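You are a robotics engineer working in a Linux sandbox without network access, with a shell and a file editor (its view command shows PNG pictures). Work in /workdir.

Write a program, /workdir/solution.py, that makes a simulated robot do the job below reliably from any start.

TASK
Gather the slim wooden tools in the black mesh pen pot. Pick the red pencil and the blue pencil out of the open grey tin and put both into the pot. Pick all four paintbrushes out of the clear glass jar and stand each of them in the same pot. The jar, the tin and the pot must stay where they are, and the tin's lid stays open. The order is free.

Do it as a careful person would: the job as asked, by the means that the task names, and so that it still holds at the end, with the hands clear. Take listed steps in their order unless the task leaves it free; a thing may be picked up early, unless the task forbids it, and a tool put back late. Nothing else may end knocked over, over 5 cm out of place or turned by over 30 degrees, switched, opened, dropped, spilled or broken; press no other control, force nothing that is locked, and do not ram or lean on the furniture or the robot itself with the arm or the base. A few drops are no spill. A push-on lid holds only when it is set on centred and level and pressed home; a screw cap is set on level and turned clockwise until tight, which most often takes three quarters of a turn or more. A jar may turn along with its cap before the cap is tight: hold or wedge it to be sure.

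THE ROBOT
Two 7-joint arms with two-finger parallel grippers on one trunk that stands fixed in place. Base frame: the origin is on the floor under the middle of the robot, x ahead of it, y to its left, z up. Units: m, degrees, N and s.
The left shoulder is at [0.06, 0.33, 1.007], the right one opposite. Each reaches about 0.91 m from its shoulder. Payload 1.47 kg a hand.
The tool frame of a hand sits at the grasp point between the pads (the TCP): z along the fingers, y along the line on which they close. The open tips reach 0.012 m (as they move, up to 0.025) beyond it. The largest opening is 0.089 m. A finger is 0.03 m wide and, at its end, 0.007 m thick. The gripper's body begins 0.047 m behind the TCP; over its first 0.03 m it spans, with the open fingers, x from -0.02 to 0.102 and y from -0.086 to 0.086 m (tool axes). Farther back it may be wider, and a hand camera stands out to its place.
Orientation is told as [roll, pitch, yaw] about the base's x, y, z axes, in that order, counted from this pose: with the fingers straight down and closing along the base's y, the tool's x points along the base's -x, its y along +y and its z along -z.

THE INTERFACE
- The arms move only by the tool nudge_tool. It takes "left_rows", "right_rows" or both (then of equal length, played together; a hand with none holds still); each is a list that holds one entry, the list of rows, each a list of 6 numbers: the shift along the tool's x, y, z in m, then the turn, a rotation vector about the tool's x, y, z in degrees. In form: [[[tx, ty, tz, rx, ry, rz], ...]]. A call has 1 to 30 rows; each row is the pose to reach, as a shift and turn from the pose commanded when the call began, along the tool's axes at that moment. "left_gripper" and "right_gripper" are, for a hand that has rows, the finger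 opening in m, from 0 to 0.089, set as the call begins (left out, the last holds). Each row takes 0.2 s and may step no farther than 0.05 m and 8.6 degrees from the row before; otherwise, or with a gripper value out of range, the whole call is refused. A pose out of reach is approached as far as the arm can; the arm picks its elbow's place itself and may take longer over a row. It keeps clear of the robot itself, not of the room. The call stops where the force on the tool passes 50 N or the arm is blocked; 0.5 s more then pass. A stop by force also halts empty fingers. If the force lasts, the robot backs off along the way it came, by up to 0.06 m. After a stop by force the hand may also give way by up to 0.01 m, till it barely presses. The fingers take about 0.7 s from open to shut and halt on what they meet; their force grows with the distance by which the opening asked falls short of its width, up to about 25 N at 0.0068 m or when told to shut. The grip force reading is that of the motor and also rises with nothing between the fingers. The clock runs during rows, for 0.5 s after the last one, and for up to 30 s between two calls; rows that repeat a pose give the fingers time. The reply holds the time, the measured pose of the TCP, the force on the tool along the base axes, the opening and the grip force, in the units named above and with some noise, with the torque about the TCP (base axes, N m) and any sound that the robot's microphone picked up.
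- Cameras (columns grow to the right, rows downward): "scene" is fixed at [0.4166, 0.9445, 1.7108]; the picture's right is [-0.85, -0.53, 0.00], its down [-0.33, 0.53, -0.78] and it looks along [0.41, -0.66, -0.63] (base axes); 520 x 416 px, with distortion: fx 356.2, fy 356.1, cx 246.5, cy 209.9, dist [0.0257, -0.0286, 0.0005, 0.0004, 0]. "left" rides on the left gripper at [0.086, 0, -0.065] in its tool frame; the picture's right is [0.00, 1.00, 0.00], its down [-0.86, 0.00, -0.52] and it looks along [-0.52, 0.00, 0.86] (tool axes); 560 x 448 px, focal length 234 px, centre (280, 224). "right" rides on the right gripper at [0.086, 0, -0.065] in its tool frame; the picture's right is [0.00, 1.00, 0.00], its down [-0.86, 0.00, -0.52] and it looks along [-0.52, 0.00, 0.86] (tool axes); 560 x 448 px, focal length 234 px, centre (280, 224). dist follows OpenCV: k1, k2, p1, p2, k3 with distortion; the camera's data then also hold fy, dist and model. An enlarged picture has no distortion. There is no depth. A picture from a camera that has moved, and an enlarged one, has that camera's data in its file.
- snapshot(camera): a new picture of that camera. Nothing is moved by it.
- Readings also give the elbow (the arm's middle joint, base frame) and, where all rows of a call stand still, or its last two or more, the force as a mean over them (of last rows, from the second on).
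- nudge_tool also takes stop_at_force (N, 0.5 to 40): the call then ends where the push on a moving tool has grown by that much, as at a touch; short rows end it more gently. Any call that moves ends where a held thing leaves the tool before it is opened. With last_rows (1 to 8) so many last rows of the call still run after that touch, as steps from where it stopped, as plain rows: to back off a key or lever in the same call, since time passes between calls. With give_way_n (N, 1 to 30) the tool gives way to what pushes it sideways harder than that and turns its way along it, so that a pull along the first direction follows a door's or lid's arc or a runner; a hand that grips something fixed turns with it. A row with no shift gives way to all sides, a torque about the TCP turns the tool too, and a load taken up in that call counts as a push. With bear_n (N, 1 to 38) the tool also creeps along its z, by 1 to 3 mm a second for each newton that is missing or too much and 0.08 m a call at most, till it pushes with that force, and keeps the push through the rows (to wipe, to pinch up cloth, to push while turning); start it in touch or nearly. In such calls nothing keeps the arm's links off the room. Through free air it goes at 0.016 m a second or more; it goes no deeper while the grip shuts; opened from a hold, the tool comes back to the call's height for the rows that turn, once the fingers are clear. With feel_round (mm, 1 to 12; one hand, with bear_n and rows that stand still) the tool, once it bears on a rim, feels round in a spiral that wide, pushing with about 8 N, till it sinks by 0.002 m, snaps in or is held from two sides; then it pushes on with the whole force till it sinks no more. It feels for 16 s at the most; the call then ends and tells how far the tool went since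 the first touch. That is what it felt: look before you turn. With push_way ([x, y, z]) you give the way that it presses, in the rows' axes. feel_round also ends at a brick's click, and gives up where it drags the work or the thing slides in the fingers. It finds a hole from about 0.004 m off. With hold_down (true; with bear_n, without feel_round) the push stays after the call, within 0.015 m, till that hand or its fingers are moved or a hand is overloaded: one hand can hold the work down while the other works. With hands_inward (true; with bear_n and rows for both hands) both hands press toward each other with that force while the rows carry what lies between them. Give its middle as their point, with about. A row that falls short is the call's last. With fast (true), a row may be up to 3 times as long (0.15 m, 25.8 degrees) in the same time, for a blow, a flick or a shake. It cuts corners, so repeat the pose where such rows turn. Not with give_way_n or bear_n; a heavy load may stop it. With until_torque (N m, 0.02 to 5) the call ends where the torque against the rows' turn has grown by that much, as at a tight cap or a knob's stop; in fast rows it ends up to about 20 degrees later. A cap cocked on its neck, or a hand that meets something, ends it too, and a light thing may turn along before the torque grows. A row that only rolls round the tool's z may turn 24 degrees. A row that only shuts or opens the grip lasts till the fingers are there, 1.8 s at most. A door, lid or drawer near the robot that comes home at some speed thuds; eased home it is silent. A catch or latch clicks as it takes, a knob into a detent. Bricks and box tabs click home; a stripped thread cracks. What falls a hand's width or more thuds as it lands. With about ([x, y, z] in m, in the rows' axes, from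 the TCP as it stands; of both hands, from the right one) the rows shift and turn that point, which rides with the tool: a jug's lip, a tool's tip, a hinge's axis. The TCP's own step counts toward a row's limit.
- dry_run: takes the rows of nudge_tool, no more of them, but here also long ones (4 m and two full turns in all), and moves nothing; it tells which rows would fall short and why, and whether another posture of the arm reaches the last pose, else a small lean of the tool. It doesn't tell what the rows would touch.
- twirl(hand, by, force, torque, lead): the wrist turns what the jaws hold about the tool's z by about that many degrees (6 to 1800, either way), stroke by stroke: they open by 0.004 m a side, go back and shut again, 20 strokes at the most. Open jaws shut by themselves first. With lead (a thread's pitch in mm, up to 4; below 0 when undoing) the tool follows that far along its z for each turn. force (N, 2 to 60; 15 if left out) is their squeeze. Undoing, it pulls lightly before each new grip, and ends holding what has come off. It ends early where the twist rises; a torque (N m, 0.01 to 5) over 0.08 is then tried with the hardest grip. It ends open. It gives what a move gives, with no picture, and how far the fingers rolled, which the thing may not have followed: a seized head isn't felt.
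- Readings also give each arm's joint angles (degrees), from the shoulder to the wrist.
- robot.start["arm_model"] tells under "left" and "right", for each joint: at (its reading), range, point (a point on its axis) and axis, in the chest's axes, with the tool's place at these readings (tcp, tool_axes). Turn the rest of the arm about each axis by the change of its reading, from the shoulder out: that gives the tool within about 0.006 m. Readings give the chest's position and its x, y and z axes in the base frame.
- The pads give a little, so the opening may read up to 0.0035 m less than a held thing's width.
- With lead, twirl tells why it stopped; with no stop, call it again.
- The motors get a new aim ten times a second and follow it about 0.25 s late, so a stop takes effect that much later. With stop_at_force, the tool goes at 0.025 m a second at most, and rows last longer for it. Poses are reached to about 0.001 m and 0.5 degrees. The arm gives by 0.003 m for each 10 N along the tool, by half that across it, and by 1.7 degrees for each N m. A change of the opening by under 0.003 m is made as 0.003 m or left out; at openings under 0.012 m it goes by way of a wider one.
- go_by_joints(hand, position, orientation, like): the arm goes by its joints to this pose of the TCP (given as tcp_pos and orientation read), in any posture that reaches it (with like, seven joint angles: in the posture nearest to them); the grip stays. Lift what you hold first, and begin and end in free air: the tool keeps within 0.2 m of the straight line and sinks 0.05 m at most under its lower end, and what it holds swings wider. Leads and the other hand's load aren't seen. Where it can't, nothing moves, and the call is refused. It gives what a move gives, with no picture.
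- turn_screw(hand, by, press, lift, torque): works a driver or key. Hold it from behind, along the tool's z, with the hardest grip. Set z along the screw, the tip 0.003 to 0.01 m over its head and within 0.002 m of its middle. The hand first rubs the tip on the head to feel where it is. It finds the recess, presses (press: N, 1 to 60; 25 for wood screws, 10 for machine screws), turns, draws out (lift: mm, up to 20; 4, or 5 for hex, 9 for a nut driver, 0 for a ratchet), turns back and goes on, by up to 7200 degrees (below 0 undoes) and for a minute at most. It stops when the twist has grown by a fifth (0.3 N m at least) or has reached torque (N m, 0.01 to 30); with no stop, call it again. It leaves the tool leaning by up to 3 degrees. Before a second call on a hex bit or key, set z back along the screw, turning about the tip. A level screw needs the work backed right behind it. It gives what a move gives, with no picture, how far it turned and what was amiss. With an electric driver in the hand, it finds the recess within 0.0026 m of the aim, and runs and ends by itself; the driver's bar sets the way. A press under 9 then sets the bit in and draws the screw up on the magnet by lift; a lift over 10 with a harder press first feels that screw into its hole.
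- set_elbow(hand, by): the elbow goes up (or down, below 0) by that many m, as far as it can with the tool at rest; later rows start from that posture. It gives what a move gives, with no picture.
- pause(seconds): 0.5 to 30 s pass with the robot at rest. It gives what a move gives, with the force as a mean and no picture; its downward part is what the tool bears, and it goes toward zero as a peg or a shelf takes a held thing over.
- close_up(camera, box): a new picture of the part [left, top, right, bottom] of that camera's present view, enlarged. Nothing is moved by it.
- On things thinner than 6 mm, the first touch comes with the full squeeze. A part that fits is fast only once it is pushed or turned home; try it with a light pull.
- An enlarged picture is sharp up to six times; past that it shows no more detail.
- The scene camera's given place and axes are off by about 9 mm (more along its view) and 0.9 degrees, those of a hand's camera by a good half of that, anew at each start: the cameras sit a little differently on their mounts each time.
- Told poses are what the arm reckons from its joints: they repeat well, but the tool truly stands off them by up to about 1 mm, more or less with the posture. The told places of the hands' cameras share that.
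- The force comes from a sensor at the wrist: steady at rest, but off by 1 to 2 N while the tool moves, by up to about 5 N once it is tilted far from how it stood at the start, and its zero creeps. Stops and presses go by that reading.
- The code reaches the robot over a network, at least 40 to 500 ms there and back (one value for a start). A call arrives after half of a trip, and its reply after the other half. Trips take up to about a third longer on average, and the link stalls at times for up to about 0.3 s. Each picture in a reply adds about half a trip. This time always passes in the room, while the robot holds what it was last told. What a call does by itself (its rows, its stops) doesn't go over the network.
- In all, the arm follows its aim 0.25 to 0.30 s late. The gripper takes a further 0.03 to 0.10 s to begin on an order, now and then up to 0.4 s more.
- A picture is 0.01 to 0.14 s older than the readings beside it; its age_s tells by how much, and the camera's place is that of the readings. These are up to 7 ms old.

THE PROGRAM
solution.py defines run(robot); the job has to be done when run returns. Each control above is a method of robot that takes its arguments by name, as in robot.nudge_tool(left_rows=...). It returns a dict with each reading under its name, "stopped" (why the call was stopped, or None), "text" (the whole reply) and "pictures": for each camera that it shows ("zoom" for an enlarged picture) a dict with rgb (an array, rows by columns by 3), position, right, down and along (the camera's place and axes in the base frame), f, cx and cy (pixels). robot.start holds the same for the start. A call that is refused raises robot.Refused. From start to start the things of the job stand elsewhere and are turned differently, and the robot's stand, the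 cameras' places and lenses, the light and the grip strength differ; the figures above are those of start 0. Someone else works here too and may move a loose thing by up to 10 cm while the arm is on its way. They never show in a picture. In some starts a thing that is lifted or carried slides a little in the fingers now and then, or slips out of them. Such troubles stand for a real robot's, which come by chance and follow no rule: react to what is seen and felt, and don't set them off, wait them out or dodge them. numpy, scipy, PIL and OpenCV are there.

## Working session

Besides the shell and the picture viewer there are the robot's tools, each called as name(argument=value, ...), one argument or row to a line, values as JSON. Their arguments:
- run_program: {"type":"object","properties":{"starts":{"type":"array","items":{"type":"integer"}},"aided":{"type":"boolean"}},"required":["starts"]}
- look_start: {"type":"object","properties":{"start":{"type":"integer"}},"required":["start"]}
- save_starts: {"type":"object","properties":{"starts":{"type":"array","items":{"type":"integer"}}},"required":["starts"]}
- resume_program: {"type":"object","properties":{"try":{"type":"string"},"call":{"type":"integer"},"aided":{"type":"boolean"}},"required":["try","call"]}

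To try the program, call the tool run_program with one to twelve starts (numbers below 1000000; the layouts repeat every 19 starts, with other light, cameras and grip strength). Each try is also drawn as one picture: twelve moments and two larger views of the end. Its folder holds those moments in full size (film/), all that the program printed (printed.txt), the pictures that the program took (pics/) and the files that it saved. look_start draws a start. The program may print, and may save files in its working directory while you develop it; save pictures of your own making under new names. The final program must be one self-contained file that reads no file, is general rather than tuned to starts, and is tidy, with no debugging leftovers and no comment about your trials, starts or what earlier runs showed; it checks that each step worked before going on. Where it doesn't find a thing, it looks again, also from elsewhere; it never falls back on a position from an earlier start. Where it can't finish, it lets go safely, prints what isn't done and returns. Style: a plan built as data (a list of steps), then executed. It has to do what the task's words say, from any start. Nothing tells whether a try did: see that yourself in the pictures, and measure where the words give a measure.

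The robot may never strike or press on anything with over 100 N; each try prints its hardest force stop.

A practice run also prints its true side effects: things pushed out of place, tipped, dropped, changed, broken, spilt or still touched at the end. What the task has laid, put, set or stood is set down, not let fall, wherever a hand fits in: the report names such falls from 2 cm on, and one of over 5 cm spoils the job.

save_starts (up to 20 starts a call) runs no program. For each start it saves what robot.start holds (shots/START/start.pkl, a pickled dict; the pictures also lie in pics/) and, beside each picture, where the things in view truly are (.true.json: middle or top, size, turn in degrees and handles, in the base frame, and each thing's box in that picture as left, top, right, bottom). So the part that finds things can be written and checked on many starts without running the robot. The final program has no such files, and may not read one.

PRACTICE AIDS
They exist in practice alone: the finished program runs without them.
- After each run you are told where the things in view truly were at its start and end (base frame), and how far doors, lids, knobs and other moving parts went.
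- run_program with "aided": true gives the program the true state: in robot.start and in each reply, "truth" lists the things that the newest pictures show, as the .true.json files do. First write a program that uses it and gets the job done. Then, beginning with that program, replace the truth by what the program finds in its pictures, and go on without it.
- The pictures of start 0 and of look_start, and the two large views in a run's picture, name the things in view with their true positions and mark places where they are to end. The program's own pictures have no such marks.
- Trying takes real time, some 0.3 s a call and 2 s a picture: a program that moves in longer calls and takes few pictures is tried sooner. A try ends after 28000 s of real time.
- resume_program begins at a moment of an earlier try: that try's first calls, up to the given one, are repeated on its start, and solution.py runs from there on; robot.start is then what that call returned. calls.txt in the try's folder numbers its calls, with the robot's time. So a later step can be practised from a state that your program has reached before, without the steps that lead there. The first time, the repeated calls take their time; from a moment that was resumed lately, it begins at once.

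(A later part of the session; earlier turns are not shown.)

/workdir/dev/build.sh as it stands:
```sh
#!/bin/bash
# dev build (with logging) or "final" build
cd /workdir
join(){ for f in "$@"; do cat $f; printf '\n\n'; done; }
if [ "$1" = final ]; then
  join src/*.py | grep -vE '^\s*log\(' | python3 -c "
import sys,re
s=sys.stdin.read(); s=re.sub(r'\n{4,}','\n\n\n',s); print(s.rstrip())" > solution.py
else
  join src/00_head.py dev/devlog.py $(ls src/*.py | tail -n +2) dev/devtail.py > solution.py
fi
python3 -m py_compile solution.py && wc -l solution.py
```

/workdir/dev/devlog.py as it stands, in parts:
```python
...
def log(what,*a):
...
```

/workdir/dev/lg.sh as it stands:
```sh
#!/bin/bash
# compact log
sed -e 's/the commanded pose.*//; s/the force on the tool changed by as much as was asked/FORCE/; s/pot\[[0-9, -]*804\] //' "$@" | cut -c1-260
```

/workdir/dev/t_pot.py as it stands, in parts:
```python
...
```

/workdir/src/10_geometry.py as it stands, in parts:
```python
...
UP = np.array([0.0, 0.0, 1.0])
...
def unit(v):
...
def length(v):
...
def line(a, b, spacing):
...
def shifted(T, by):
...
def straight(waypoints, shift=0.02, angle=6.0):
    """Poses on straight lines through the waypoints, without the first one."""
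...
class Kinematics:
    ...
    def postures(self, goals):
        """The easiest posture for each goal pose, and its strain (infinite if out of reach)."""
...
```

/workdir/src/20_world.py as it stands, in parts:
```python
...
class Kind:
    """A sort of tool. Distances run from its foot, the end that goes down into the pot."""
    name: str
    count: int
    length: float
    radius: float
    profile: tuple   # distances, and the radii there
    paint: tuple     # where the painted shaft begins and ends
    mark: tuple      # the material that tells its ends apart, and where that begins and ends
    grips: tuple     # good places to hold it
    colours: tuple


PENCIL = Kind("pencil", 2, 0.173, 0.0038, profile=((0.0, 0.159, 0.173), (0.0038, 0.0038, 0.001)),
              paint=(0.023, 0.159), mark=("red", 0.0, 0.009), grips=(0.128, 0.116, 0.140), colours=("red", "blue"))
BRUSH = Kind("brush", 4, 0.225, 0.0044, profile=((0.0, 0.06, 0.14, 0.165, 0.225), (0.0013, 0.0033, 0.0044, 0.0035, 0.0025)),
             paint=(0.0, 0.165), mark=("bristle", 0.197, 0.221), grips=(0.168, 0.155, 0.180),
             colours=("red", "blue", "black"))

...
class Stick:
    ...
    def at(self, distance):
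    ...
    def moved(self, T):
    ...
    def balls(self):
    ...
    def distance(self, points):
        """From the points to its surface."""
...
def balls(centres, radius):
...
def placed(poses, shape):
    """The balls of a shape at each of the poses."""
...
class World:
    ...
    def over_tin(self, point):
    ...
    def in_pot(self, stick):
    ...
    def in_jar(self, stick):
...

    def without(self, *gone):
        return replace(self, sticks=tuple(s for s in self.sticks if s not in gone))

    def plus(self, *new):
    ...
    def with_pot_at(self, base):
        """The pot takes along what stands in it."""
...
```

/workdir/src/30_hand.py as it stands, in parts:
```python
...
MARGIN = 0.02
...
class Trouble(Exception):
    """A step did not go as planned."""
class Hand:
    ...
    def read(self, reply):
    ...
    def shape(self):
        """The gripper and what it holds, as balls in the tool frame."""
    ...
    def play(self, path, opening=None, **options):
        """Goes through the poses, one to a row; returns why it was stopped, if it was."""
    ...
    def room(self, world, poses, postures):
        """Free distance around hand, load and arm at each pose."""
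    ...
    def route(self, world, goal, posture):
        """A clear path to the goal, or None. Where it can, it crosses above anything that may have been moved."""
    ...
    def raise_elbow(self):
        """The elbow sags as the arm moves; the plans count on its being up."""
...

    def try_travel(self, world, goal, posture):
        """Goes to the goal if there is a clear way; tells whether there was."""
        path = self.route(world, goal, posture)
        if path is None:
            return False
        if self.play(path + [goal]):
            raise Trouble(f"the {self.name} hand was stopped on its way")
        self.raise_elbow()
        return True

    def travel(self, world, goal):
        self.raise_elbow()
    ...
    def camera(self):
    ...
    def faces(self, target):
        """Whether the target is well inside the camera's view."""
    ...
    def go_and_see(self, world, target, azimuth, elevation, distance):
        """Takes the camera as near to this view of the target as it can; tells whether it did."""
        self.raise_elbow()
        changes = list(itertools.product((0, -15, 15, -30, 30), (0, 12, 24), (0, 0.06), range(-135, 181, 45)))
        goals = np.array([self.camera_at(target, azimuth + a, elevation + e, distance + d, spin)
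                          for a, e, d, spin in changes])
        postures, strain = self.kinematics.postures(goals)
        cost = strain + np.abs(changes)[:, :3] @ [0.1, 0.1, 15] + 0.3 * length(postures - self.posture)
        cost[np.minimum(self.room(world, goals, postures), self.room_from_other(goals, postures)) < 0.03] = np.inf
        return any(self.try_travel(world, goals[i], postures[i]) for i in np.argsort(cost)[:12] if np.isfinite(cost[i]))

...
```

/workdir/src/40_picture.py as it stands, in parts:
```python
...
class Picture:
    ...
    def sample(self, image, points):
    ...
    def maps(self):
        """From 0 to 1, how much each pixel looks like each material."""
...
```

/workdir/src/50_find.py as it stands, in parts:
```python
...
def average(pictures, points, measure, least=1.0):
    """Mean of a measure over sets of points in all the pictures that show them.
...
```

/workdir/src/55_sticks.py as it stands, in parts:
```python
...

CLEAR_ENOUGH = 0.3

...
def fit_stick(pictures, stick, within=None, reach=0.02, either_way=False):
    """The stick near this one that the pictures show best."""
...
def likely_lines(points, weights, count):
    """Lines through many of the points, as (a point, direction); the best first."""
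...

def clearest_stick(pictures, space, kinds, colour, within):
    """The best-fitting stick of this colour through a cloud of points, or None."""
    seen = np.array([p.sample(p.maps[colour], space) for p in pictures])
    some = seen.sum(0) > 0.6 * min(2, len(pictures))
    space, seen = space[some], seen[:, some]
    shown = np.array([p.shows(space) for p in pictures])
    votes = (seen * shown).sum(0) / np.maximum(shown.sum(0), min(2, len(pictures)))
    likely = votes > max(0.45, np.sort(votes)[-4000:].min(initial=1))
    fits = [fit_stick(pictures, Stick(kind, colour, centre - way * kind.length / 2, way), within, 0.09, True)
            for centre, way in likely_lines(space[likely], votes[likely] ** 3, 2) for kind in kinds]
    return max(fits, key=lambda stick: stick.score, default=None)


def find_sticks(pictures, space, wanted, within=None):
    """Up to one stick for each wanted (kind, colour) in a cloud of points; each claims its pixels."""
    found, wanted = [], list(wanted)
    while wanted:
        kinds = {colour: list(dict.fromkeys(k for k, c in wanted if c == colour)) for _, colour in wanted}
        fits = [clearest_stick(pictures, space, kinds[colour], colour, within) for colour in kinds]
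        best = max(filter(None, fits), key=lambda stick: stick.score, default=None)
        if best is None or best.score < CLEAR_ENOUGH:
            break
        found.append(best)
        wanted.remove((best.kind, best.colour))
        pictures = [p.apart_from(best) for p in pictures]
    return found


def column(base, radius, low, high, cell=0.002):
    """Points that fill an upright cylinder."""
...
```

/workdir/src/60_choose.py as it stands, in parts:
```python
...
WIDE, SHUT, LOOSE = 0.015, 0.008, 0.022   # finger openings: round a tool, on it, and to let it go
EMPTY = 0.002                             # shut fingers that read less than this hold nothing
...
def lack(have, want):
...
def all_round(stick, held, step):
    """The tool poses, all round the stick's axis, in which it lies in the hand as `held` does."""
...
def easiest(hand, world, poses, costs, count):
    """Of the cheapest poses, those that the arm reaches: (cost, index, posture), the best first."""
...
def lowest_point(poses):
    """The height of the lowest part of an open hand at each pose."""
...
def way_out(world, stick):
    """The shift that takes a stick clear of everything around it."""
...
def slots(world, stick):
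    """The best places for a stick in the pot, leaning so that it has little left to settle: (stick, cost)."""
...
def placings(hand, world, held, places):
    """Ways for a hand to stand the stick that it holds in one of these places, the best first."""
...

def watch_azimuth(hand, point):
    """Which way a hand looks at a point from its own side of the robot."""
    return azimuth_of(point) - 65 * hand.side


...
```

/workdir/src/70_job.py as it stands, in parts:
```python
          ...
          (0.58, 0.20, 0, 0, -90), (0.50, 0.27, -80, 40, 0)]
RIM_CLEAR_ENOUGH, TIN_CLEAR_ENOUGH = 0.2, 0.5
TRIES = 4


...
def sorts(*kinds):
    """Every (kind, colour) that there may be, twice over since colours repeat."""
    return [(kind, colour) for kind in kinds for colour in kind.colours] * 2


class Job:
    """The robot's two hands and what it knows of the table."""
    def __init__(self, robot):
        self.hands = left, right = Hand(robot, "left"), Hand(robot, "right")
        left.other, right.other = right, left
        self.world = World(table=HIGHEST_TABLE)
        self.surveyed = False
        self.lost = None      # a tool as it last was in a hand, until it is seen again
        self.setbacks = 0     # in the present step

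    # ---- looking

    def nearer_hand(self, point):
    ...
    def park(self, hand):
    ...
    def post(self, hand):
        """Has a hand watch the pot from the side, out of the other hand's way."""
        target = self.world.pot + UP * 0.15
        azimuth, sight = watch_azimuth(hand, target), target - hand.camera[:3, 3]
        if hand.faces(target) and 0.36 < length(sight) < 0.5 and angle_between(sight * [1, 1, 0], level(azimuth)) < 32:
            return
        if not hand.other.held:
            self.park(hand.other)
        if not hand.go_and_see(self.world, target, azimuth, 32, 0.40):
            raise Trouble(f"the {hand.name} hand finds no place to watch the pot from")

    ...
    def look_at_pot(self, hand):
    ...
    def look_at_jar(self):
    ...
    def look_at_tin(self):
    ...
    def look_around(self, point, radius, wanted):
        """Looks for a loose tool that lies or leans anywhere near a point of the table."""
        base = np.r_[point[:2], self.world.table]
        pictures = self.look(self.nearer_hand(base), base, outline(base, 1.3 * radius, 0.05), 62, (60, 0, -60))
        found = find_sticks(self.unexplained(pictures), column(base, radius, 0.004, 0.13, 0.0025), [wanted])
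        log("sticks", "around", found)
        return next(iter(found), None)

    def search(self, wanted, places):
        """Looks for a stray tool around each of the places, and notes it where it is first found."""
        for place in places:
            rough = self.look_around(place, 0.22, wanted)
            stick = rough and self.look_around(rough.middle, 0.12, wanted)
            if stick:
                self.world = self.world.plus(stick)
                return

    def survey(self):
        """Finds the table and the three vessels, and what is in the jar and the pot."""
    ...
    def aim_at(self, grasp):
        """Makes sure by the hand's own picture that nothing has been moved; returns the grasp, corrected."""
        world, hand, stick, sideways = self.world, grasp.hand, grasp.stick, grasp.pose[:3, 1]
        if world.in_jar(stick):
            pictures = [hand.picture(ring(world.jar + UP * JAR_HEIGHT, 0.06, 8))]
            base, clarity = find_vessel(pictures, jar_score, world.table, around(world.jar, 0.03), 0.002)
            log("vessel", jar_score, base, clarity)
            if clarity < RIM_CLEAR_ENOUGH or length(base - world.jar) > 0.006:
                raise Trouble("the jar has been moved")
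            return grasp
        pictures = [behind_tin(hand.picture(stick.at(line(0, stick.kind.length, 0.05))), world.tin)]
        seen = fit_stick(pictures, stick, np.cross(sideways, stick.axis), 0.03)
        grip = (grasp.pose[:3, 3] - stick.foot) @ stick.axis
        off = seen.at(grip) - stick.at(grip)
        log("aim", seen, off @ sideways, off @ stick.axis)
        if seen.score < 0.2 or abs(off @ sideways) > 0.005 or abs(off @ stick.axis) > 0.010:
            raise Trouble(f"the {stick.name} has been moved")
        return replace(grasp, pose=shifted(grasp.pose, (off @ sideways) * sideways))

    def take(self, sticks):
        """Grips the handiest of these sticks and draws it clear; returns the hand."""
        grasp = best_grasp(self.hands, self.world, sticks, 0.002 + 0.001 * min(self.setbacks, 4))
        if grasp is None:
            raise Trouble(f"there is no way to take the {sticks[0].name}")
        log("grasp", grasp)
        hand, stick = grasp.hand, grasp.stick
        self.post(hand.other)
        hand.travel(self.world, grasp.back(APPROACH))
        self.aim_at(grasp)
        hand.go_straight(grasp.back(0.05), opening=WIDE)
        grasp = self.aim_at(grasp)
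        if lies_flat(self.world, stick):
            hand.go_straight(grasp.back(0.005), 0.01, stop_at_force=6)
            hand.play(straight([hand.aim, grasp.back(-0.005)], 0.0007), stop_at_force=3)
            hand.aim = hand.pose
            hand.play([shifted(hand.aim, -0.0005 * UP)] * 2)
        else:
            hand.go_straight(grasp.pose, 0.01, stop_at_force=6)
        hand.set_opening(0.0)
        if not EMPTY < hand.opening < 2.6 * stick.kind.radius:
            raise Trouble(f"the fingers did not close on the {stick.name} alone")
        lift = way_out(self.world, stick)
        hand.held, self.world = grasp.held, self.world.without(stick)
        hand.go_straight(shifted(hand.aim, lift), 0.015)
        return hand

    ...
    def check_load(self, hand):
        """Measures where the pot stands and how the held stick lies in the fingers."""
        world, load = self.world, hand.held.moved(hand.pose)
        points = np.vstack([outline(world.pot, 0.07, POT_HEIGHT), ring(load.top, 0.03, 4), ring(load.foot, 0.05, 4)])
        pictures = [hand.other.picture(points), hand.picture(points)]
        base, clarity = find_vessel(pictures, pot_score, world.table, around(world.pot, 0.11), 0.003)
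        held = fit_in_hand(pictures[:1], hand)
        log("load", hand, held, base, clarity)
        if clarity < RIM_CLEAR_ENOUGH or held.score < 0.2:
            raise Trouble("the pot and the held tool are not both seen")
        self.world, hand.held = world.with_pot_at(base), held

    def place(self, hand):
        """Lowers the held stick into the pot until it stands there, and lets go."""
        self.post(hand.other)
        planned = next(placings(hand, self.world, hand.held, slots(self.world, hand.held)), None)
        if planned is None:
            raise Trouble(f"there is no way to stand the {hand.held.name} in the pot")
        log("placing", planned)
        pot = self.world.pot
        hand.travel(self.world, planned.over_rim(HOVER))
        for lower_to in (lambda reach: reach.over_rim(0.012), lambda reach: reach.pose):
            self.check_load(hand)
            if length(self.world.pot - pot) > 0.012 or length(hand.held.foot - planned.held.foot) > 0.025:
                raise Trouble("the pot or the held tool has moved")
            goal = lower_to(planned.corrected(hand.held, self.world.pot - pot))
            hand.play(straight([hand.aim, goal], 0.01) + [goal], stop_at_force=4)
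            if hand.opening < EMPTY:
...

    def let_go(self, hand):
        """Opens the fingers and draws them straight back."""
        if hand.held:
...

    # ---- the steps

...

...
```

View /workdir/dev/m.png

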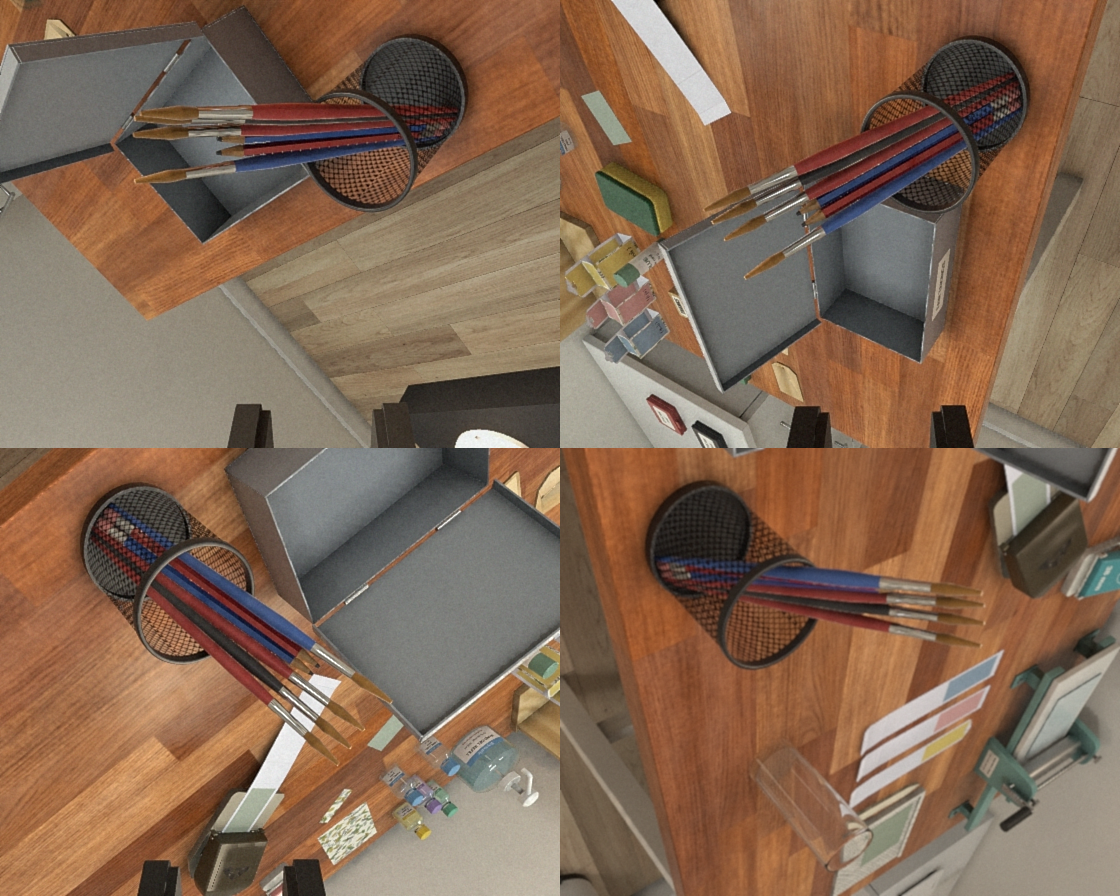

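```bash
cd /workdir && cat > dev/ed.py <<'EOF'
def sub(f,a,b):
    f='/workdir/src/'+f if not f.startswith('dev') else '/workdir/'+f
    s=open(f).read(); assert s.count(a)==1,(f,s.count(a),a); open(f,'w').write(s.replace(a,b))
EOF
python3 - <<'EOF'
exec(open('/workdir/dev/ed.py').read())
sub('20_world.py','''grips=(0.168, 0.155, 0.180),
             colours=("red", "blue", "black"))''','''grips=(0.168, 0.155, 0.180),
             colours=("red", "blue", "black") * 2)''')
sub('20_world.py','''    colours: tuple
''','''    colours: tuple   # each as often as it may occur
''')
sub('55_sticks.py','''    fits = [fit_stick(pictures, Stick(kind, colour, centre - way * kind.length / 2, way), within, 0.09, True)
            for centre, way in likely_lines(space[likely], votes[likely] ** 3, 2) for kind in kinds]
    return max(fits, key=lambda stick: stick.score, default=None)
''','''    fits = [fit_stick(pictures, Stick(kind, colour, centre - way * kind.length / 2, way), within, 0.09, True)
            for centre, way in likely_lines(space[likely], votes[likely] ** 3, 2) for kind in kinds]
    return max(fits, key=lambda stick: stick.score + bristle_bonus(pictures, stick), default=None)
''')
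sub('55_sticks.py','''def clearest_stick(''','''def bristle_bonus(pictures, stick):
    """The shafts of pencils and brushes are much alike; what speaks for a brush is its head."""
    material, begin, end = stick.kind.mark
    head = stick.at(np.linspace(begin, end, 10))
    seen = average(pictures, head, lambda p: p.sample(p.maps[material], head))
    return 0.5 * (seen - 0.25) if stick.kind is BRUSH else 0.0


def clearest_stick(''')
sub('55_sticks.py','''        found.append(best)
        wanted.remove((best.kind, best.colour))
''','''        wanted.remove((best.kind, best.colour))
        if all(other.colour != best.colour or other.distance(best.balls()[:, :3]).mean() > 0.002 for other in found):
            found.append(best)
''')
sub('55_sticks.py','CLEAR_ENOUGH = 0.3','CLEAR_ENOUGH = 0.4')
sub('70_job.py','''    """Every (kind, colour) that there may be, twice over since colours repeat."""
    return [(kind, colour) for kind in kinds for colour in kind.colours] * 2''','''    return [(kind, colour) for kind in kinds for colour in kind.colours]''')
EOF
(python3 dev/t_pot.py runs/010_start0 > /tmp/a.txt &  python3 dev/t_pot.py runs/010_start1 > /tmp/b.txt; wait); cat /tmp/a.txt /tmp/b.txt | sed 's/foot.*|/|/' | cut -c1-150
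```

```text
runs/010_start0 48 true 2 5s
    blue pencil 0.93 | pencil off 1.0 along -2.2 head 0.00 cone 0.43
    red pencil 0.90 | pencil off 0.3 along -2.0 head 0.01 cone 0.44
    red brush 0.42 | pencil off 67.6 along 71.5 head 0.27 cone 0.00
runs/010_start0 64 true 3 8s
    red brush 0.90 |  brush off 0.4 along 0.1 head 0.99 cone 0.02
    blue pencil 0.96 | pencil off 0.6 along 1.1 head 0.00 cone 0.40
    red pencil 0.92 | pencil off 1.1 along 1.1 head 0.00 cone 0.47
runs/010_start0 80 true 4 6s
    blue pencil 0.85 | pencil off 1.3 along 0.3 head 0.00 cone 0.34
    red brush 0.98 |  brush off 2.0 along 0.3 head 0.71 cone 0.02
    red pencil 0.93 | pencil off 1.2 along -0.1 head 0.00 cone 0.40
    black brush 0.72 |  brush off 1.5 along 1.1 head 0.98 cone 0.03
runs/010_start0 95 true 5 8s
    blue brush 0.89 |  brush off 1.6 along 0.1 head 0.72 cone 0.14
    blue pencil 0.81 | pencil off 1.3 along 0.0 head 0.00 cone 0.35
    red brush 0.92 |  brush off 1.9 along -0.4 head 0.61 cone 0.03
    red pencil 0.93 | pencil off 2.0 along 2.6 head 0.01 cone 0.25
    black brush 0.77 |  brush off 1.9 along -0.8 head 0.39 cone 0.03
runs/010_start1 48 true 2 6s
    red pencil 0.88 | pencil off 1.7 along -2.4 head 0.00 cone 0.32
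    blue pencil 0.93 | pencil off 3.2 along -1.1 head 0.00 cone 0.26
    blue brush 0.42 | pencil off 5.9 along 13.1 head 0.00 cone 0.00
runs/010_start1 64 true 3 4s
    blue pencil 0.78 | pencil off 3.8 along 0.8 head 0.01 cone 0.14
    red brush 0.91 |  brush off 1.4 along 0.2 head 0.79 cone 0.00
    red pencil 0.93 | pencil off 1.8 along 1.0 head 0.01 cone 0.28
runs/010_start1 80 true 4 7s
    blue pencil 0.74 | pencil off 3.9 along -1.3 head 0.09 cone 0.07
    red brush 0.89 |  brush off 3.5 along 1.0 head 0.57 cone 0.00
    red pencil 0.98 | pencil off 3.2 along 0.4 head 0.01 cone 0.32
    black brush 0.67 |  brush off 2.2 along 0.3 head 0.91 cone 0.01
runs/010_start1 84 true 4 5s
    red pencil 0.91 | pencil off 1.6 along -2.3 head 0.00 cone 0.27
    red brush 0.90 |  brush off 3.8 along -1.2 head 0.39 cone 0.00
    blue pencil 0.91 | pencil off 0.9 along -1.0 head 0.18 cone 0.11
    black brush 0.62 |  brush off 2.8 along -2.5 head 0.56 cone 0.00
runs/010_start1 104 true 5 5s
    blue brush 0.84 |  brush off 0.2 along 0.0 head 0.95 cone 0.00
    blue pencil 0.76 | pencil off 1.8 along -1.2 head 0.16 cone 0.13
    red brush 0.98 |  brush off 1.0 along -1.0 head 0.76 cone 0.01
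    red pencil 1.00 | pencil off 2.9 along -1.6 head 0.22 cone 0.22
    black brush 0.59 |  brush off 1.2 along 0.8 head 0.56 cone 0.01
runs/010_start1 120 true 6 4s
    blue brush 0.86 |  brush off 0.4 along 0.4 head 0.93 cone 0.00
    blue pencil 0.79 | pencil off 2.7 along 0.1 head 0.23 cone 0.15
    red brush 0.78 |  brush off 3.0 along 0.7 head 0.94 cone 0.00
    red brush 0.90 |  brush off 3.2 along 1.0 head 0.84 cone 0.00
    red pencil 1.00 | pencil off 3.7 along 0.8 head 0.18 cone 0.13
    black brush 0.72 |  brush off 5.0 along 1.1 head 0.36 cone 0.00
```

```bash
cd /workdir && python3 - <<'EOF'
exec(open('/workdir/dev/ed.py').read())
sub('55_sticks.py','''    return max(fits, key=lambda stick: stick.score + bristle_bonus(pictures, stick), default=None)
''','''    fits = [replace(stick, score=stick.score + bristle_bonus(pictures, stick)) for stick in fits]
    return max(fits, key=lambda stick: stick.score, default=None)
''')
sub('60_choose.py','''def watch_azimuth(''','''def layings(hand, world):
    """Poses in which a hand lays the stick that it holds on the free table between jar and tin, the best first."""
    way = unit(world.tin[:3, 3] - world.jar)
    spots = [spot + aside * np.cross(way, UP) for spot in line(world.jar, world.tin[:3, 3], 0.04) for aside in (-0.05, 0, 0.05)]
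    sticks = [replace(hand.held, foot=spot + 0.006 * UP - axis * hand.held.kind.length / 2, axis=axis)
              for spot in spots for axis in (way, -way)]
    poses = np.vstack([all_round(stick, hand.held, 15) for stick in sticks])
    poses = poses[poses[:, 2, 2] < -0.5]
    poses[:, 2, 3] += lack(lowest_point(poses), world.table + 0.002)
    costs = 200 * lack(world.room(placed(poses, hand.shape()), table=False), 0.04) + 10 * np.abs(poses[:, 2, 1])
    return [(poses[i], posture) for _, i, posture in easiest(hand, world, poses, costs, 100)]


def watch_azimuth(''')
s=open('/workdir/src/70_job.py').read()
a=s.index('    # ---- the steps'); 
s=s[:a]+'''    def lay_down(self, hand):
        """Lays the held stick on the table, from where it can be taken anew."""
        self.park(hand.other)
        for goal, _ in layings(hand, self.world)[:5]:
            above = shifted(goal, 0.05 * UP)
            if hand.try_travel(self.world, above):
                hand.play(straight([above, goal], 0.005), stop_at_force=4)
                self.let_go(hand)
                return
        raise Trouble(f"there is no place to lay the {hand.held.name} down")

    # ---- the steps

    def fetch(self, kind, colours, count, left):
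        """Takes the next tool of the kind, unless enough are in the pot and no more than `left` outside it."""
        source = self.world.tin[:3, 3] if kind is PENCIL else self.world.jar
        self.world = self.world.without(*filter(self.world.astray, self.world.outside(kind, colours)))
        self.look_at_tin() if kind is PENCIL else self.look_at_jar()
        if self.gathered(kind, colours, count, left):
            return None
        if sum(s.kind is kind for s in self.world.sticks) < kind.count:
            if self.lost:
                self.search(kind, [self.lost.colour], self.lost.middle)
            if not self.world.outside(kind, colours):
                self.search(kind, colours, source + ELSEWHERE[self.setbacks % len(ELSEWHERE)] * [1, np.sign(source[1]), 1])
        outside = self.world.outside(kind, colours)
        if not outside:
            raise Trouble("it is not seen")
        hand, self.lost = self.take(list(filter(self.world.astray, outside)) or outside), None
        return hand

    def gathered(self, kind, colours, count, left):
        potted = [s for s in self.world.potted if s.kind is kind and s.colour in colours]
        return len(potted) >= count and len(self.world.outside(kind, colours)) <= left

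    def gather(self, kind, colours, count, left):
        """Sees to it that this many tools of the kind and colours stand in the pot, and at most `left` are outside."""
        hand = next((hand for hand in self.hands if hand.held), None)
        if hand and (self.failed_placings >= 3 or not self.surveyed):
            self.lay_down(hand)
            hand = None
        if not self.surveyed:
            self.survey()
        elif self.setbacks:
            self.look_at_pot(hand.other if hand else self.nearer_hand(self.world.pot))
        hand = hand or self.fetch(kind, colours, count, left)
        if hand:
            self.place(hand)
        if not self.gathered(kind, colours, count, left):
            raise Trouble("it is not seen standing in the pot")
        self.lost = None

    def recover(self):
        """After a setback, brings the hands out into free air; a tool that is still held stays held."""
        self.setbacks += 1
        for hand in self.hands:
            if hand.held and hand.opening > EMPTY:
                self.failed_placings += 1
                load = hand.held.moved(hand.pose)
                if self.world.room(load.balls()[None])[0] < MARGIN or self.world.in_pot(load):
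                    hand.play(straight([hand.aim, shifted(hand.aim, way_out(self.world, load))], 0.015), stop_at_force=10)
            elif hand.held or hand.opening < LOOSE - 0.003:
                self.let_go(hand)

    def withdraw(self):
        """Leaves both hands empty and clear of the things."""
        for hand in self.hands:
            if hand.held:
                self.lay_down(hand)
        for hand in self.hands[::(-1) ** self.setbacks]:
            self.park(hand)


PLAN = [
    ("find the pot, the jar and the tin", Job.survey, ()),
    ("put the blue pencil into the pot", Job.gather, (PENCIL, ["blue"], 1, 0)),
    ("put the red pencil into the pot", Job.gather, (PENCIL, ["red"], 1, 0)),
    *[(f"stand paintbrush {n} of 4 in the pot", Job.gather, (BRUSH, BRUSH.colours, n, 4 - n)) for n in (1, 2, 3, 4)],
    ("take the hands away", Job.withdraw, ()),
]


def run(robot):
    job = Job(robot)
    for title, action, arguments in PLAN:
        log("step", title, job)
        job.setbacks = 0
        while job.setbacks < TRIES:
            try:
                action(job, *arguments)
                break
            except (Trouble, robot.Refused) as trouble:
                log("TROUBLE", trouble)
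                reason = str(trouble)
                job.recover()
        else:
            print(f"Not done: {title}: {reason}")
'''
open('/workdir/src/70_job.py','w').write(s)
sub('70_job.py','TRIES = 4\n','''ELSEWHERE = np.array([[0.03, 0.0, 0], [0.03, -0.24, 0], [0.22, -0.10, 0], [0.03, -0.52, 0], [0.22, -0.38, 0], [0.08, 0.22, 0]])
TRIES = 5
''')
sub('70_job.py','''        self.setbacks = 0     # in the present step
''','''        self.setbacks = 0     # in the present step
        self.failed_placings = 0   # with the present grip
''')
sub('70_job.py','''        target = self.world.pot + UP * 0.15
        azimuth, sight = watch_azimuth(hand, target), target - hand.camera[:3, 3]
        if hand.faces(target) and''','''        target = self.world.pot + UP * 0.15
        azimuth, sight = watch_azimuth(hand, target), target - hand.camera[:3, 3]
        if hand.held or hand.faces(target) and''')
sub('70_job.py','''column(base, radius, 0.004, 0.13, 0.0025), [wanted])''','''column(base, radius, 0.004, 0.13, 0.0025), wanted)''')
sub('70_job.py','''        return next(iter(found), None)

    def search(self, wanted, places):
        """Looks for a stray tool around each of the places, and notes it where it is first found."""
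        for place in places:
            rough = self.look_around(place, 0.22, wanted)
            stick = rough and self.look_around(rough.middle, 0.12, wanted)
            if stick:
                self.world = self.world.plus(stick)
                return
''','''        return [s for s in found if self.world.astray(s) and s.score > STRAY_CLEAR_ENOUGH]

    def search(self, kind, colours, place):
        """Looks for a stray tool around a place, then again from close by, and notes where it is."""
        for rough in self.look_around(place, 0.22, [(kind, colour) for colour in dict.fromkeys(colours)]):
            self.world = self.world.plus(*self.look_around(rough.middle, 0.12, [(kind, rough.colour)]))
''')
sub('70_job.py','RIM_CLEAR_ENOUGH, TIN_CLEAR_ENOUGH = 0.2, 0.5','RIM_CLEAR_ENOUGH, TIN_CLEAR_ENOUGH, STRAY_CLEAR_ENOUGH = 0.2, 0.5, 0.45')
sub('70_job.py','''            if clarity < RIM_CLEAR_ENOUGH or length(base - world.jar) > 0.006:''','''            if clarity < RIM_CLEAR_ENOUGH or abs((base - world.jar) @ sideways) > 0.005 or length(base - world.jar) > 0.010:''')
sub('70_job.py','''        if not EMPTY < hand.opening < 2.6 * stick.kind.radius:''','''        if not 0.0045 < hand.opening < 2.6 * stick.kind.radius:''')
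sub('70_job.py','''        hand.held, self.world = grasp.held, self.world.without(stick)
''','''        hand.held, self.world, self.failed_placings = grasp.held, self.world.without(stick), 0
''')
sub('70_job.py','''        planned = next(placings(hand, self.world, hand.held, slots(self.world, hand.held)), None)
''','''        places = slots(self.world, hand.held)[6 * self.failed_placings:]
        planned = next(placings(hand, self.world, hand.held, places), None)
''')
sub('70_job.py','''        if clarity < RIM_CLEAR_ENOUGH or held.score < 0.2:
            raise Trouble("the pot and the held tool are not both seen")
        self.world, hand.held = world.with_pot_at(base), held
''','''        if clarity < RIM_CLEAR_ENOUGH / 2 or held.score < 0.2:
            raise Trouble("the pot and the held tool are not both seen")
        self.world, hand.held = world.with_pot_at(base), held
''')
sub('20_world.py','''    def without(self, *gone):''','''    def astray(self, stick):
        """Whether a stick is in none of the vessels."""
        return not (self.in_pot(stick) or self.in_jar(stick) or self.over_tin(stick.middle))

    def outside(self, kind, colours):
        """The sticks of this kind and these colours that are not in the pot."""
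        return [s for s in self.sticks if s.kind is kind and s.colour in colours and not self.in_pot(s)]

    def without(self, *gone):''')
sub('30_hand.py','''    def try_travel(self, world, goal, posture):
        """Goes to the goal if there is a clear way; tells whether there was."""
        path = self.route(world, goal, posture)
        if path is None:
            return False''','''    def try_travel(self, world, goal):
        """Goes to the goal if there is a clear way; tells whether there was."""
        self.raise_elbow()
        (posture,), (strain,) = self.kinematics.postures([goal])
        path = self.route(world, goal, posture) if np.isfinite(strain) else None
        if path is None:
            return False''')
sub('30_hand.py','''        self.raise_elbow()
        (posture,), (strain,) = self.kinematics.postures([goal])
        if np.isinf(strain) or not self.try_travel(world, goal, posture):
''','''        if not self.try_travel(world, goal):
''')
sub('30_hand.py','''        self.raise_elbow()
        changes =''','''        changes =''')
sub('30_hand.py','''        return any(self.try_travel(world, goals[i], postures[i]) for i in np.argsort(cost)[:12] if np.isfinite(cost[i]))''','''        return any(self.try_travel(world, goals[i]) for i in np.argsort(cost)[:12] if np.isfinite(cost[i]))''')
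sub('60_choose.py','''    return [(poses[i], posture) for _, i, posture in easiest(hand, world, poses, costs, 100)]''','''    return [poses[i] for _, i, _ in easiest(hand, world, poses, costs, 100)]''')
sub('70_job.py','for goal, _ in layings','for goal in layings')
EOF
grep -n "raise_elbow" src/*; dev/build.sh
```

```text
src/30_hand.py:105:    def raise_elbow(self):
src/30_hand.py:116:        self.raise_elbow()
src/30_hand.py:123:        self.raise_elbow()
1728 solution.py
```

```bash
cd /workdir && python3 - <<'EOF'
exec(open('/workdir/dev/ed.py').read())
sub('20_world.py','''        """Whether a stick is in none of the vessels."""
        return not (self.in_pot(stick) or self.in_jar(stick) or self.over_tin(stick.middle))''','''        return not (self.in_pot(stick) or self.in_jar(stick))''')
sub('70_job.py','''            self.world = self.world.plus(*self.look_around(rough.middle, 0.12, [(kind, rough.colour)]))
''','''            for stick in self.look_around(rough.middle, 0.12, [(kind, rough.colour)]):
                self.world, self.lost = self.world.plus(stick), stick
''')
EOF
dev/build.sh; cat > dev/sum.sh <<'EOF'
#!/bin/bash
# summary of runs: troubles and durations
for d in "$@"; do echo "## $d $(tail -1 $d/log.txt)"; grep -nE 'TROUBLE|^== |left the tool' $d/log.txt | awk '/== /{s=$0;next}{if(s)print s; s=""; print}' | dev/lg.sh | cut -c1-170; done
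EOF
chmod +x dev/sum.sh
```

```text
1728 solution.py
```

run_program(
  starts=[5,9,10,13],
  aided=true,
)

```text
start 5: the program ran to its end; ended at 934 s after 404 calls; force stops 0; side effects: none; picture: runs/011_start5/film.png
truly, at the start (base frame, m): art brush middle [0.631, -0.23, 0.926], turned -72.0 degrees; pen pot top [0.634, -0.064, 0.804], turned 83.0 degrees; display stand middle [1.235, 0.604, 0.935], turned 95.0 degrees; art brush middle [0.642, -0.224, 0.926], turned -40.0 degrees; art brush middle [0.647, -0.207, 0.926], turned 7.0 degrees; art brush middle [0.64, -0.197, 0.924], turned 4.0 degrees; pencil middle [0.622, 0.27, 0.806], turned -90.0 degrees; pencil middle [0.588, 0.27, 0.806], turned -90.0 degrees; brush jar middle [0.625, -0.21, 0.875], turned -90.0 degrees; cash tin lid middle [0.706, 0.27, 0.924], turned to 105.0 degrees (shut 0.0, open 105.0); cash tin middle [0.622, 0.27, 0.829], turned -90.0 degrees; pen pot middle [0.634, -0.064, 0.849], turned 83.0 degrees
truly, at the end (base frame, m): art brush middle [0.658, -0.044, 0.898], turned 15.0 degrees; pen pot top [0.634, -0.064, 0.804], turned 83.0 degrees; display stand middle [1.235, 0.604, 0.935], turned 95.0 degrees; art brush middle [0.664, -0.073, 0.9], turned 9.0 degrees; art brush middle [0.633, -0.228, 0.924], turned -92.0 degrees; art brush middle [0.662, -0.051, 0.897], turned 11.0 degrees; pencil middle [0.65, -0.062, 0.876], turned 11.0 degrees; pencil middle [0.651, -0.069, 0.877], turned 12.0 degrees; cash tin lid middle [0.706, 0.27, 0.924], turned to 105.0 degrees (shut 0.0, open 105.0); brush jar middle [0.625, -0.21, 0.875], turned -90.0 degrees; cash tin middle [0.622, 0.27, 0.829], turned -90.0 degrees
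truly, parts that move: cash tin lid turns from 0 (shut) to 105 (open) degrees: 105 at the start, 105 to 105 on the way, 105 at the end; tag topper punch lever turns from 0 (shut) to 11 (open) degrees: -0 at the start, -0 to -0 on the way, -0 at the end
Not done: stand paintbrush 3 of 4 in the pot: the jar has been moved
Not done: stand paintbrush 4 of 4 in the pot: it is not seen standing in the pot

start 9: the program ran to its end; ended at 1009 s after 417 calls; force stops 0; side effects: none; picture: runs/011_start9/film.png
truly, at the start (base frame, m): art brush middle [0.681, -0.23, 0.926], turned -72.0 degrees; pen pot top [0.575, -0.178, 0.804], turned -169.0 degrees; display stand middle [1.334, 0.611, 0.935], turned -94.0 degrees; art brush middle [0.692, -0.224, 0.926], turned -40.0 degrees; art brush middle [0.697, -0.207, 0.926], turned 7.0 degrees; art brush middle [0.69, -0.196, 0.924], turned 4.0 degrees; pencil middle [0.672, 0.27, 0.806], turned -90.0 degrees; pencil middle [0.638, 0.27, 0.806], turned -90.0 degrees; pen pot middle [0.575, -0.178, 0.849], turned -169.0 degrees
truly, at the end (base frame, m): art brush middle [0.605, -0.173, 0.897], turned -3.0 degrees; pen pot top [0.575, -0.178, 0.804], turned -169.0 degrees; display stand middle [1.334, 0.611, 0.935], turned -94.0 degrees; art brush middle [0.603, -0.165, 0.899], turned -1.0 degrees; art brush middle [0.697, -0.206, 0.926], turned 17.0 degrees; art brush middle [0.69, -0.197, 0.924], turned 4.0 degrees; pencil middle [0.591, -0.18, 0.876], turned -5.0 degrees; pencil middle [0.59, -0.188, 0.876], turned -5.0 degrees
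truly, parts that move: cash tin lid turns from 0 (shut) to 105 (open) degrees: 105 at the start, 105 to 105 on the way, 105 at the end; tag topper punch lever turns from 0 (shut) to 11 (open) degrees: -0 at the start, -0 to -0 on the way, -0 at the end
Not done: stand paintbrush 3 of 4 in the pot: the jar has been moved
Not done: stand paintbrush 4 of 4 in the pot: the jar has been moved

start 10: the program ran to its end; ended at 983 s after 431 calls; force stops 0; side effects: pen pot was pushed out of place; picture: runs/011_start10/film.png
truly, at the start (base frame, m): art brush middle [0.631, -0.23, 0.926], turned -72.0 degrees; pen pot top [0.747, 0.133, 0.804], turned 175.0 degrees; display stand middle [1.251, 0.586, 0.935], turned -109.0 degrees; art brush middle [0.642, -0.224, 0.926], turned -40.0 degrees; art brush middle [0.647, -0.207, 0.926], turned 7.0 degrees; art brush middle [0.64, -0.197, 0.924], turned 4.0 degrees; pencil middle [0.622, 0.27, 0.806], turned -90.0 degrees; pencil middle [0.588, 0.27, 0.806], turned -90.0 degrees; cash tin lid middle [0.706, 0.27, 0.924], turned to 105.0 degrees (shut 0.0, open 105.0); cash tin middle [0.622, 0.27, 0.829], turned -90.0 degrees; pen pot middle [0.747, 0.133, 0.849], turned 175.0 degrees
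truly, at the end (base frame, m): art brush middle [0.723, 0.142, 0.897], turned 3.0 degrees; pen pot top [0.694, 0.132, 0.804], turned 147.0 degrees; display stand middle [1.251, 0.586, 0.935], turned -109.0 degrees; art brush middle [0.724, 0.127, 0.897], turned 0.0 degrees; art brush middle [0.722, 0.118, 0.899], turned -1.0 degrees; art brush middle [0.72, 0.112, 0.901], turned -8.0 degrees; pencil middle [0.71, 0.133, 0.876], turned 4.0 degrees; pencil middle [0.588, 0.271, 0.806], turned -90.0 degrees; cash tin lid middle [0.706, 0.27, 0.924], turned to 105.0 degrees (shut 0.0, open 105.0); brush jar middle [0.625, -0.21, 0.875], turned -90.0 degrees; cash tin middle [0.622, 0.27, 0.829], turned -90.0 degrees
truly, parts that move: cash tin lid turns from 0 (shut) to 105 (open) degrees: 105 at the start, 105 to 105 on the way, 105 at the end; tag topper punch lever turns from 0 (shut) to 11 (open) degrees: -0 at the start, -0 to -0 on the way, -0 at the end
Not done: put the red pencil into the pot: the red pencil has been moved

start 13: the program ran to its end; ended at 1583 s after 529 calls; force stops 0; side effects: none; picture: runs/011_start13/film.png
truly, at the start (base frame, m): art brush middle [0.631, -0.28, 0.926], turned -72.0 degrees; pen pot top [0.547, -0.095, 0.804], turned -77.0 degrees; display stand middle [1.253, 0.555, 0.935], turned -90.0 degrees; art brush middle [0.642, -0.274, 0.926], turned -40.0 degrees; art brush middle [0.647, -0.257, 0.926], turned 7.0 degrees; art brush middle [0.64, -0.247, 0.924], turned 4.0 degrees; pencil middle [0.622, 0.22, 0.806], turned -90.0 degrees; pencil middle [0.588, 0.22, 0.806], turned -90.0 degrees; pen pot middle [0.547, -0.095, 0.849], turned -77.0 degrees; cash tin lid middle [0.706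, 0.22, 0.924], turned to 105.0 degrees (shut 0.0, open 105.0); brush jar middle [0.625, -0.26, 0.875], turned -90.0 degrees
truly, at the end (base frame, m): art brush middle [0.576, -0.087, 0.898], turned 3.0 degrees; pen pot top [0.547, -0.095, 0.804], turned -77.0 degrees; display stand middle [1.253, 0.555, 0.935], turned -90.0 degrees; art brush middle [0.576, -0.108, 0.9], turned -1.0 degrees; art brush middle [0.647, -0.256, 0.926], turned 18.0 degrees; art brush middle [0.639, -0.246, 0.924], turned 6.0 degrees; pencil middle [0.563, -0.094, 0.876], turned 0.0 degrees; pencil middle [0.563, -0.101, 0.876], turned 1.0 degrees; brush jar middle [0.625, -0.26, 0.875], turned -90.0 degrees; cash tin lid middle [0.706, 0.22, 0.924], turned to 105.0 degrees (shut 0.0, open 105.0)
truly, parts that move: cash tin lid turns from 0 (shut) to 105 (open) degrees: 105 at the start, 105 to 105 on the way, 105 at the end; tag topper punch lever turns from 0 (shut) to 11 (open) degrees: -0 at the start, -0 to -0 on the way, -0 at the end
Not done: stand paintbrush 1 of 4 in the pot: the jar has been moved
Not done: stand paintbrush 2 of 4 in the pot: the jar has been moved
Not done: stand paintbrush 3 of 4 in the pot: the jar has been moved
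Not done: stand paintbrush 4 of 4 in the pot: the jar has been moved
```

```bash
cd /workdir; dev/sum.sh runs/011_*
```

```text
## runs/011_start10 end real 1123 s
84:== put the red pencil into the pot (real 179 s, pic 33)
96:  TROUBLE the red pencil has been moved
117:  TROUBLE the red pencil has been moved
138:  TROUBLE the red pencil has been moved
159:  TROUBLE the red pencil has been moved
180:  TROUBLE the red pencil has been moved
183:== stand paintbrush 1 of 4 in the pot (real 376 s, pic 74)
221:  TROUBLE the red brush did not go down into the pot
235:  TROUBLE the pot or the held tool has moved
257:  TROUBLE the red brush did not go down into the pot
## runs/011_start13 end real 1936 s
117:== stand paintbrush 1 of 4 in the pot (real 274 s, pic 48)
140:  TROUBLE the jar has been moved
165:  TROUBLE there is no clear way for the right hand
189:  TROUBLE the jar has been moved
214:  TROUBLE the jar has been moved
240:  TROUBLE the jar has been moved
241:== stand paintbrush 2 of 4 in the pot (real 591 s, pic 89)
255:  TROUBLE the jar has been moved
281:  TROUBLE the jar has been moved
305:  TROUBLE the jar has been moved
330:  TROUBLE the jar has been moved
356:  TROUBLE the jar has been moved
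357:== stand paintbrush 3 of 4 in the pot (real 928 s, pic 130)
371:  TROUBLE the jar has been moved
397:  TROUBLE the jar has been moved
446:  TROUBLE it is not seen standing in the pot
503:  TROUBLE it is not seen standing in the pot
530:  TROUBLE the jar has been moved
531:== stand paintbrush 4 of 4 in the pot (real 1538 s, pic 193)
543:  TROUBLE the jar has been moved
569:  TROUBLE the jar has been moved
594:  TROUBLE the jar has been moved
621:  TROUBLE the jar has been moved
647:  TROUBLE the jar has been moved
## runs/011_start5 end real 1084 s
116:== stand paintbrush 1 of 4 in the pot (real 247 s, pic 48)
139:  TROUBLE the jar has been moved
236:== stand paintbrush 3 of 4 in the pot (real 500 s, pic 90)
247:  TROUBLE there is no way to take the blue brush
263:  TROUBLE there is no way to take the black brush
287:  TROUBLE the jar has been moved
310:  TROUBLE the jar has been moved
333:  TROUBLE the jar has been moved
334:== stand paintbrush 4 of 4 in the pot (real 723 s, pic 129)
342:  TROUBLE there is no way to take the blue brush
365:  TROUBLE the jar has been moved
389:  TROUBLE the jar has been moved
414:  TROUBLE the jar has been moved
470:  TROUBLE it is not seen standing in the pot
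## runs/011_start9 end real 1155 s
119:== stand paintbrush 1 of 4 in the pot (real 241 s, pic 48)
140:  TROUBLE the jar has been moved
167:  TROUBLE the jar has been moved
260:== stand paintbrush 3 of 4 in the pot (real 544 s, pic 98)
276:  TROUBLE the jar has been moved
303:  TROUBLE the jar has been moved
328:  TROUBLE the jar has been moved
350:  TROUBLE the jar has been moved
377:  TROUBLE the jar has been moved
378:== stand paintbrush 4 of 4 in the pot (real 825 s, pic 139)
391:  TROUBLE the jar has been moved
418:  TROUBLE the jar has been moved
442:  TROUBLE the jar has been moved
464:  TROUBLE the jar has been moved
491:  TROUBLE the jar has been moved
```

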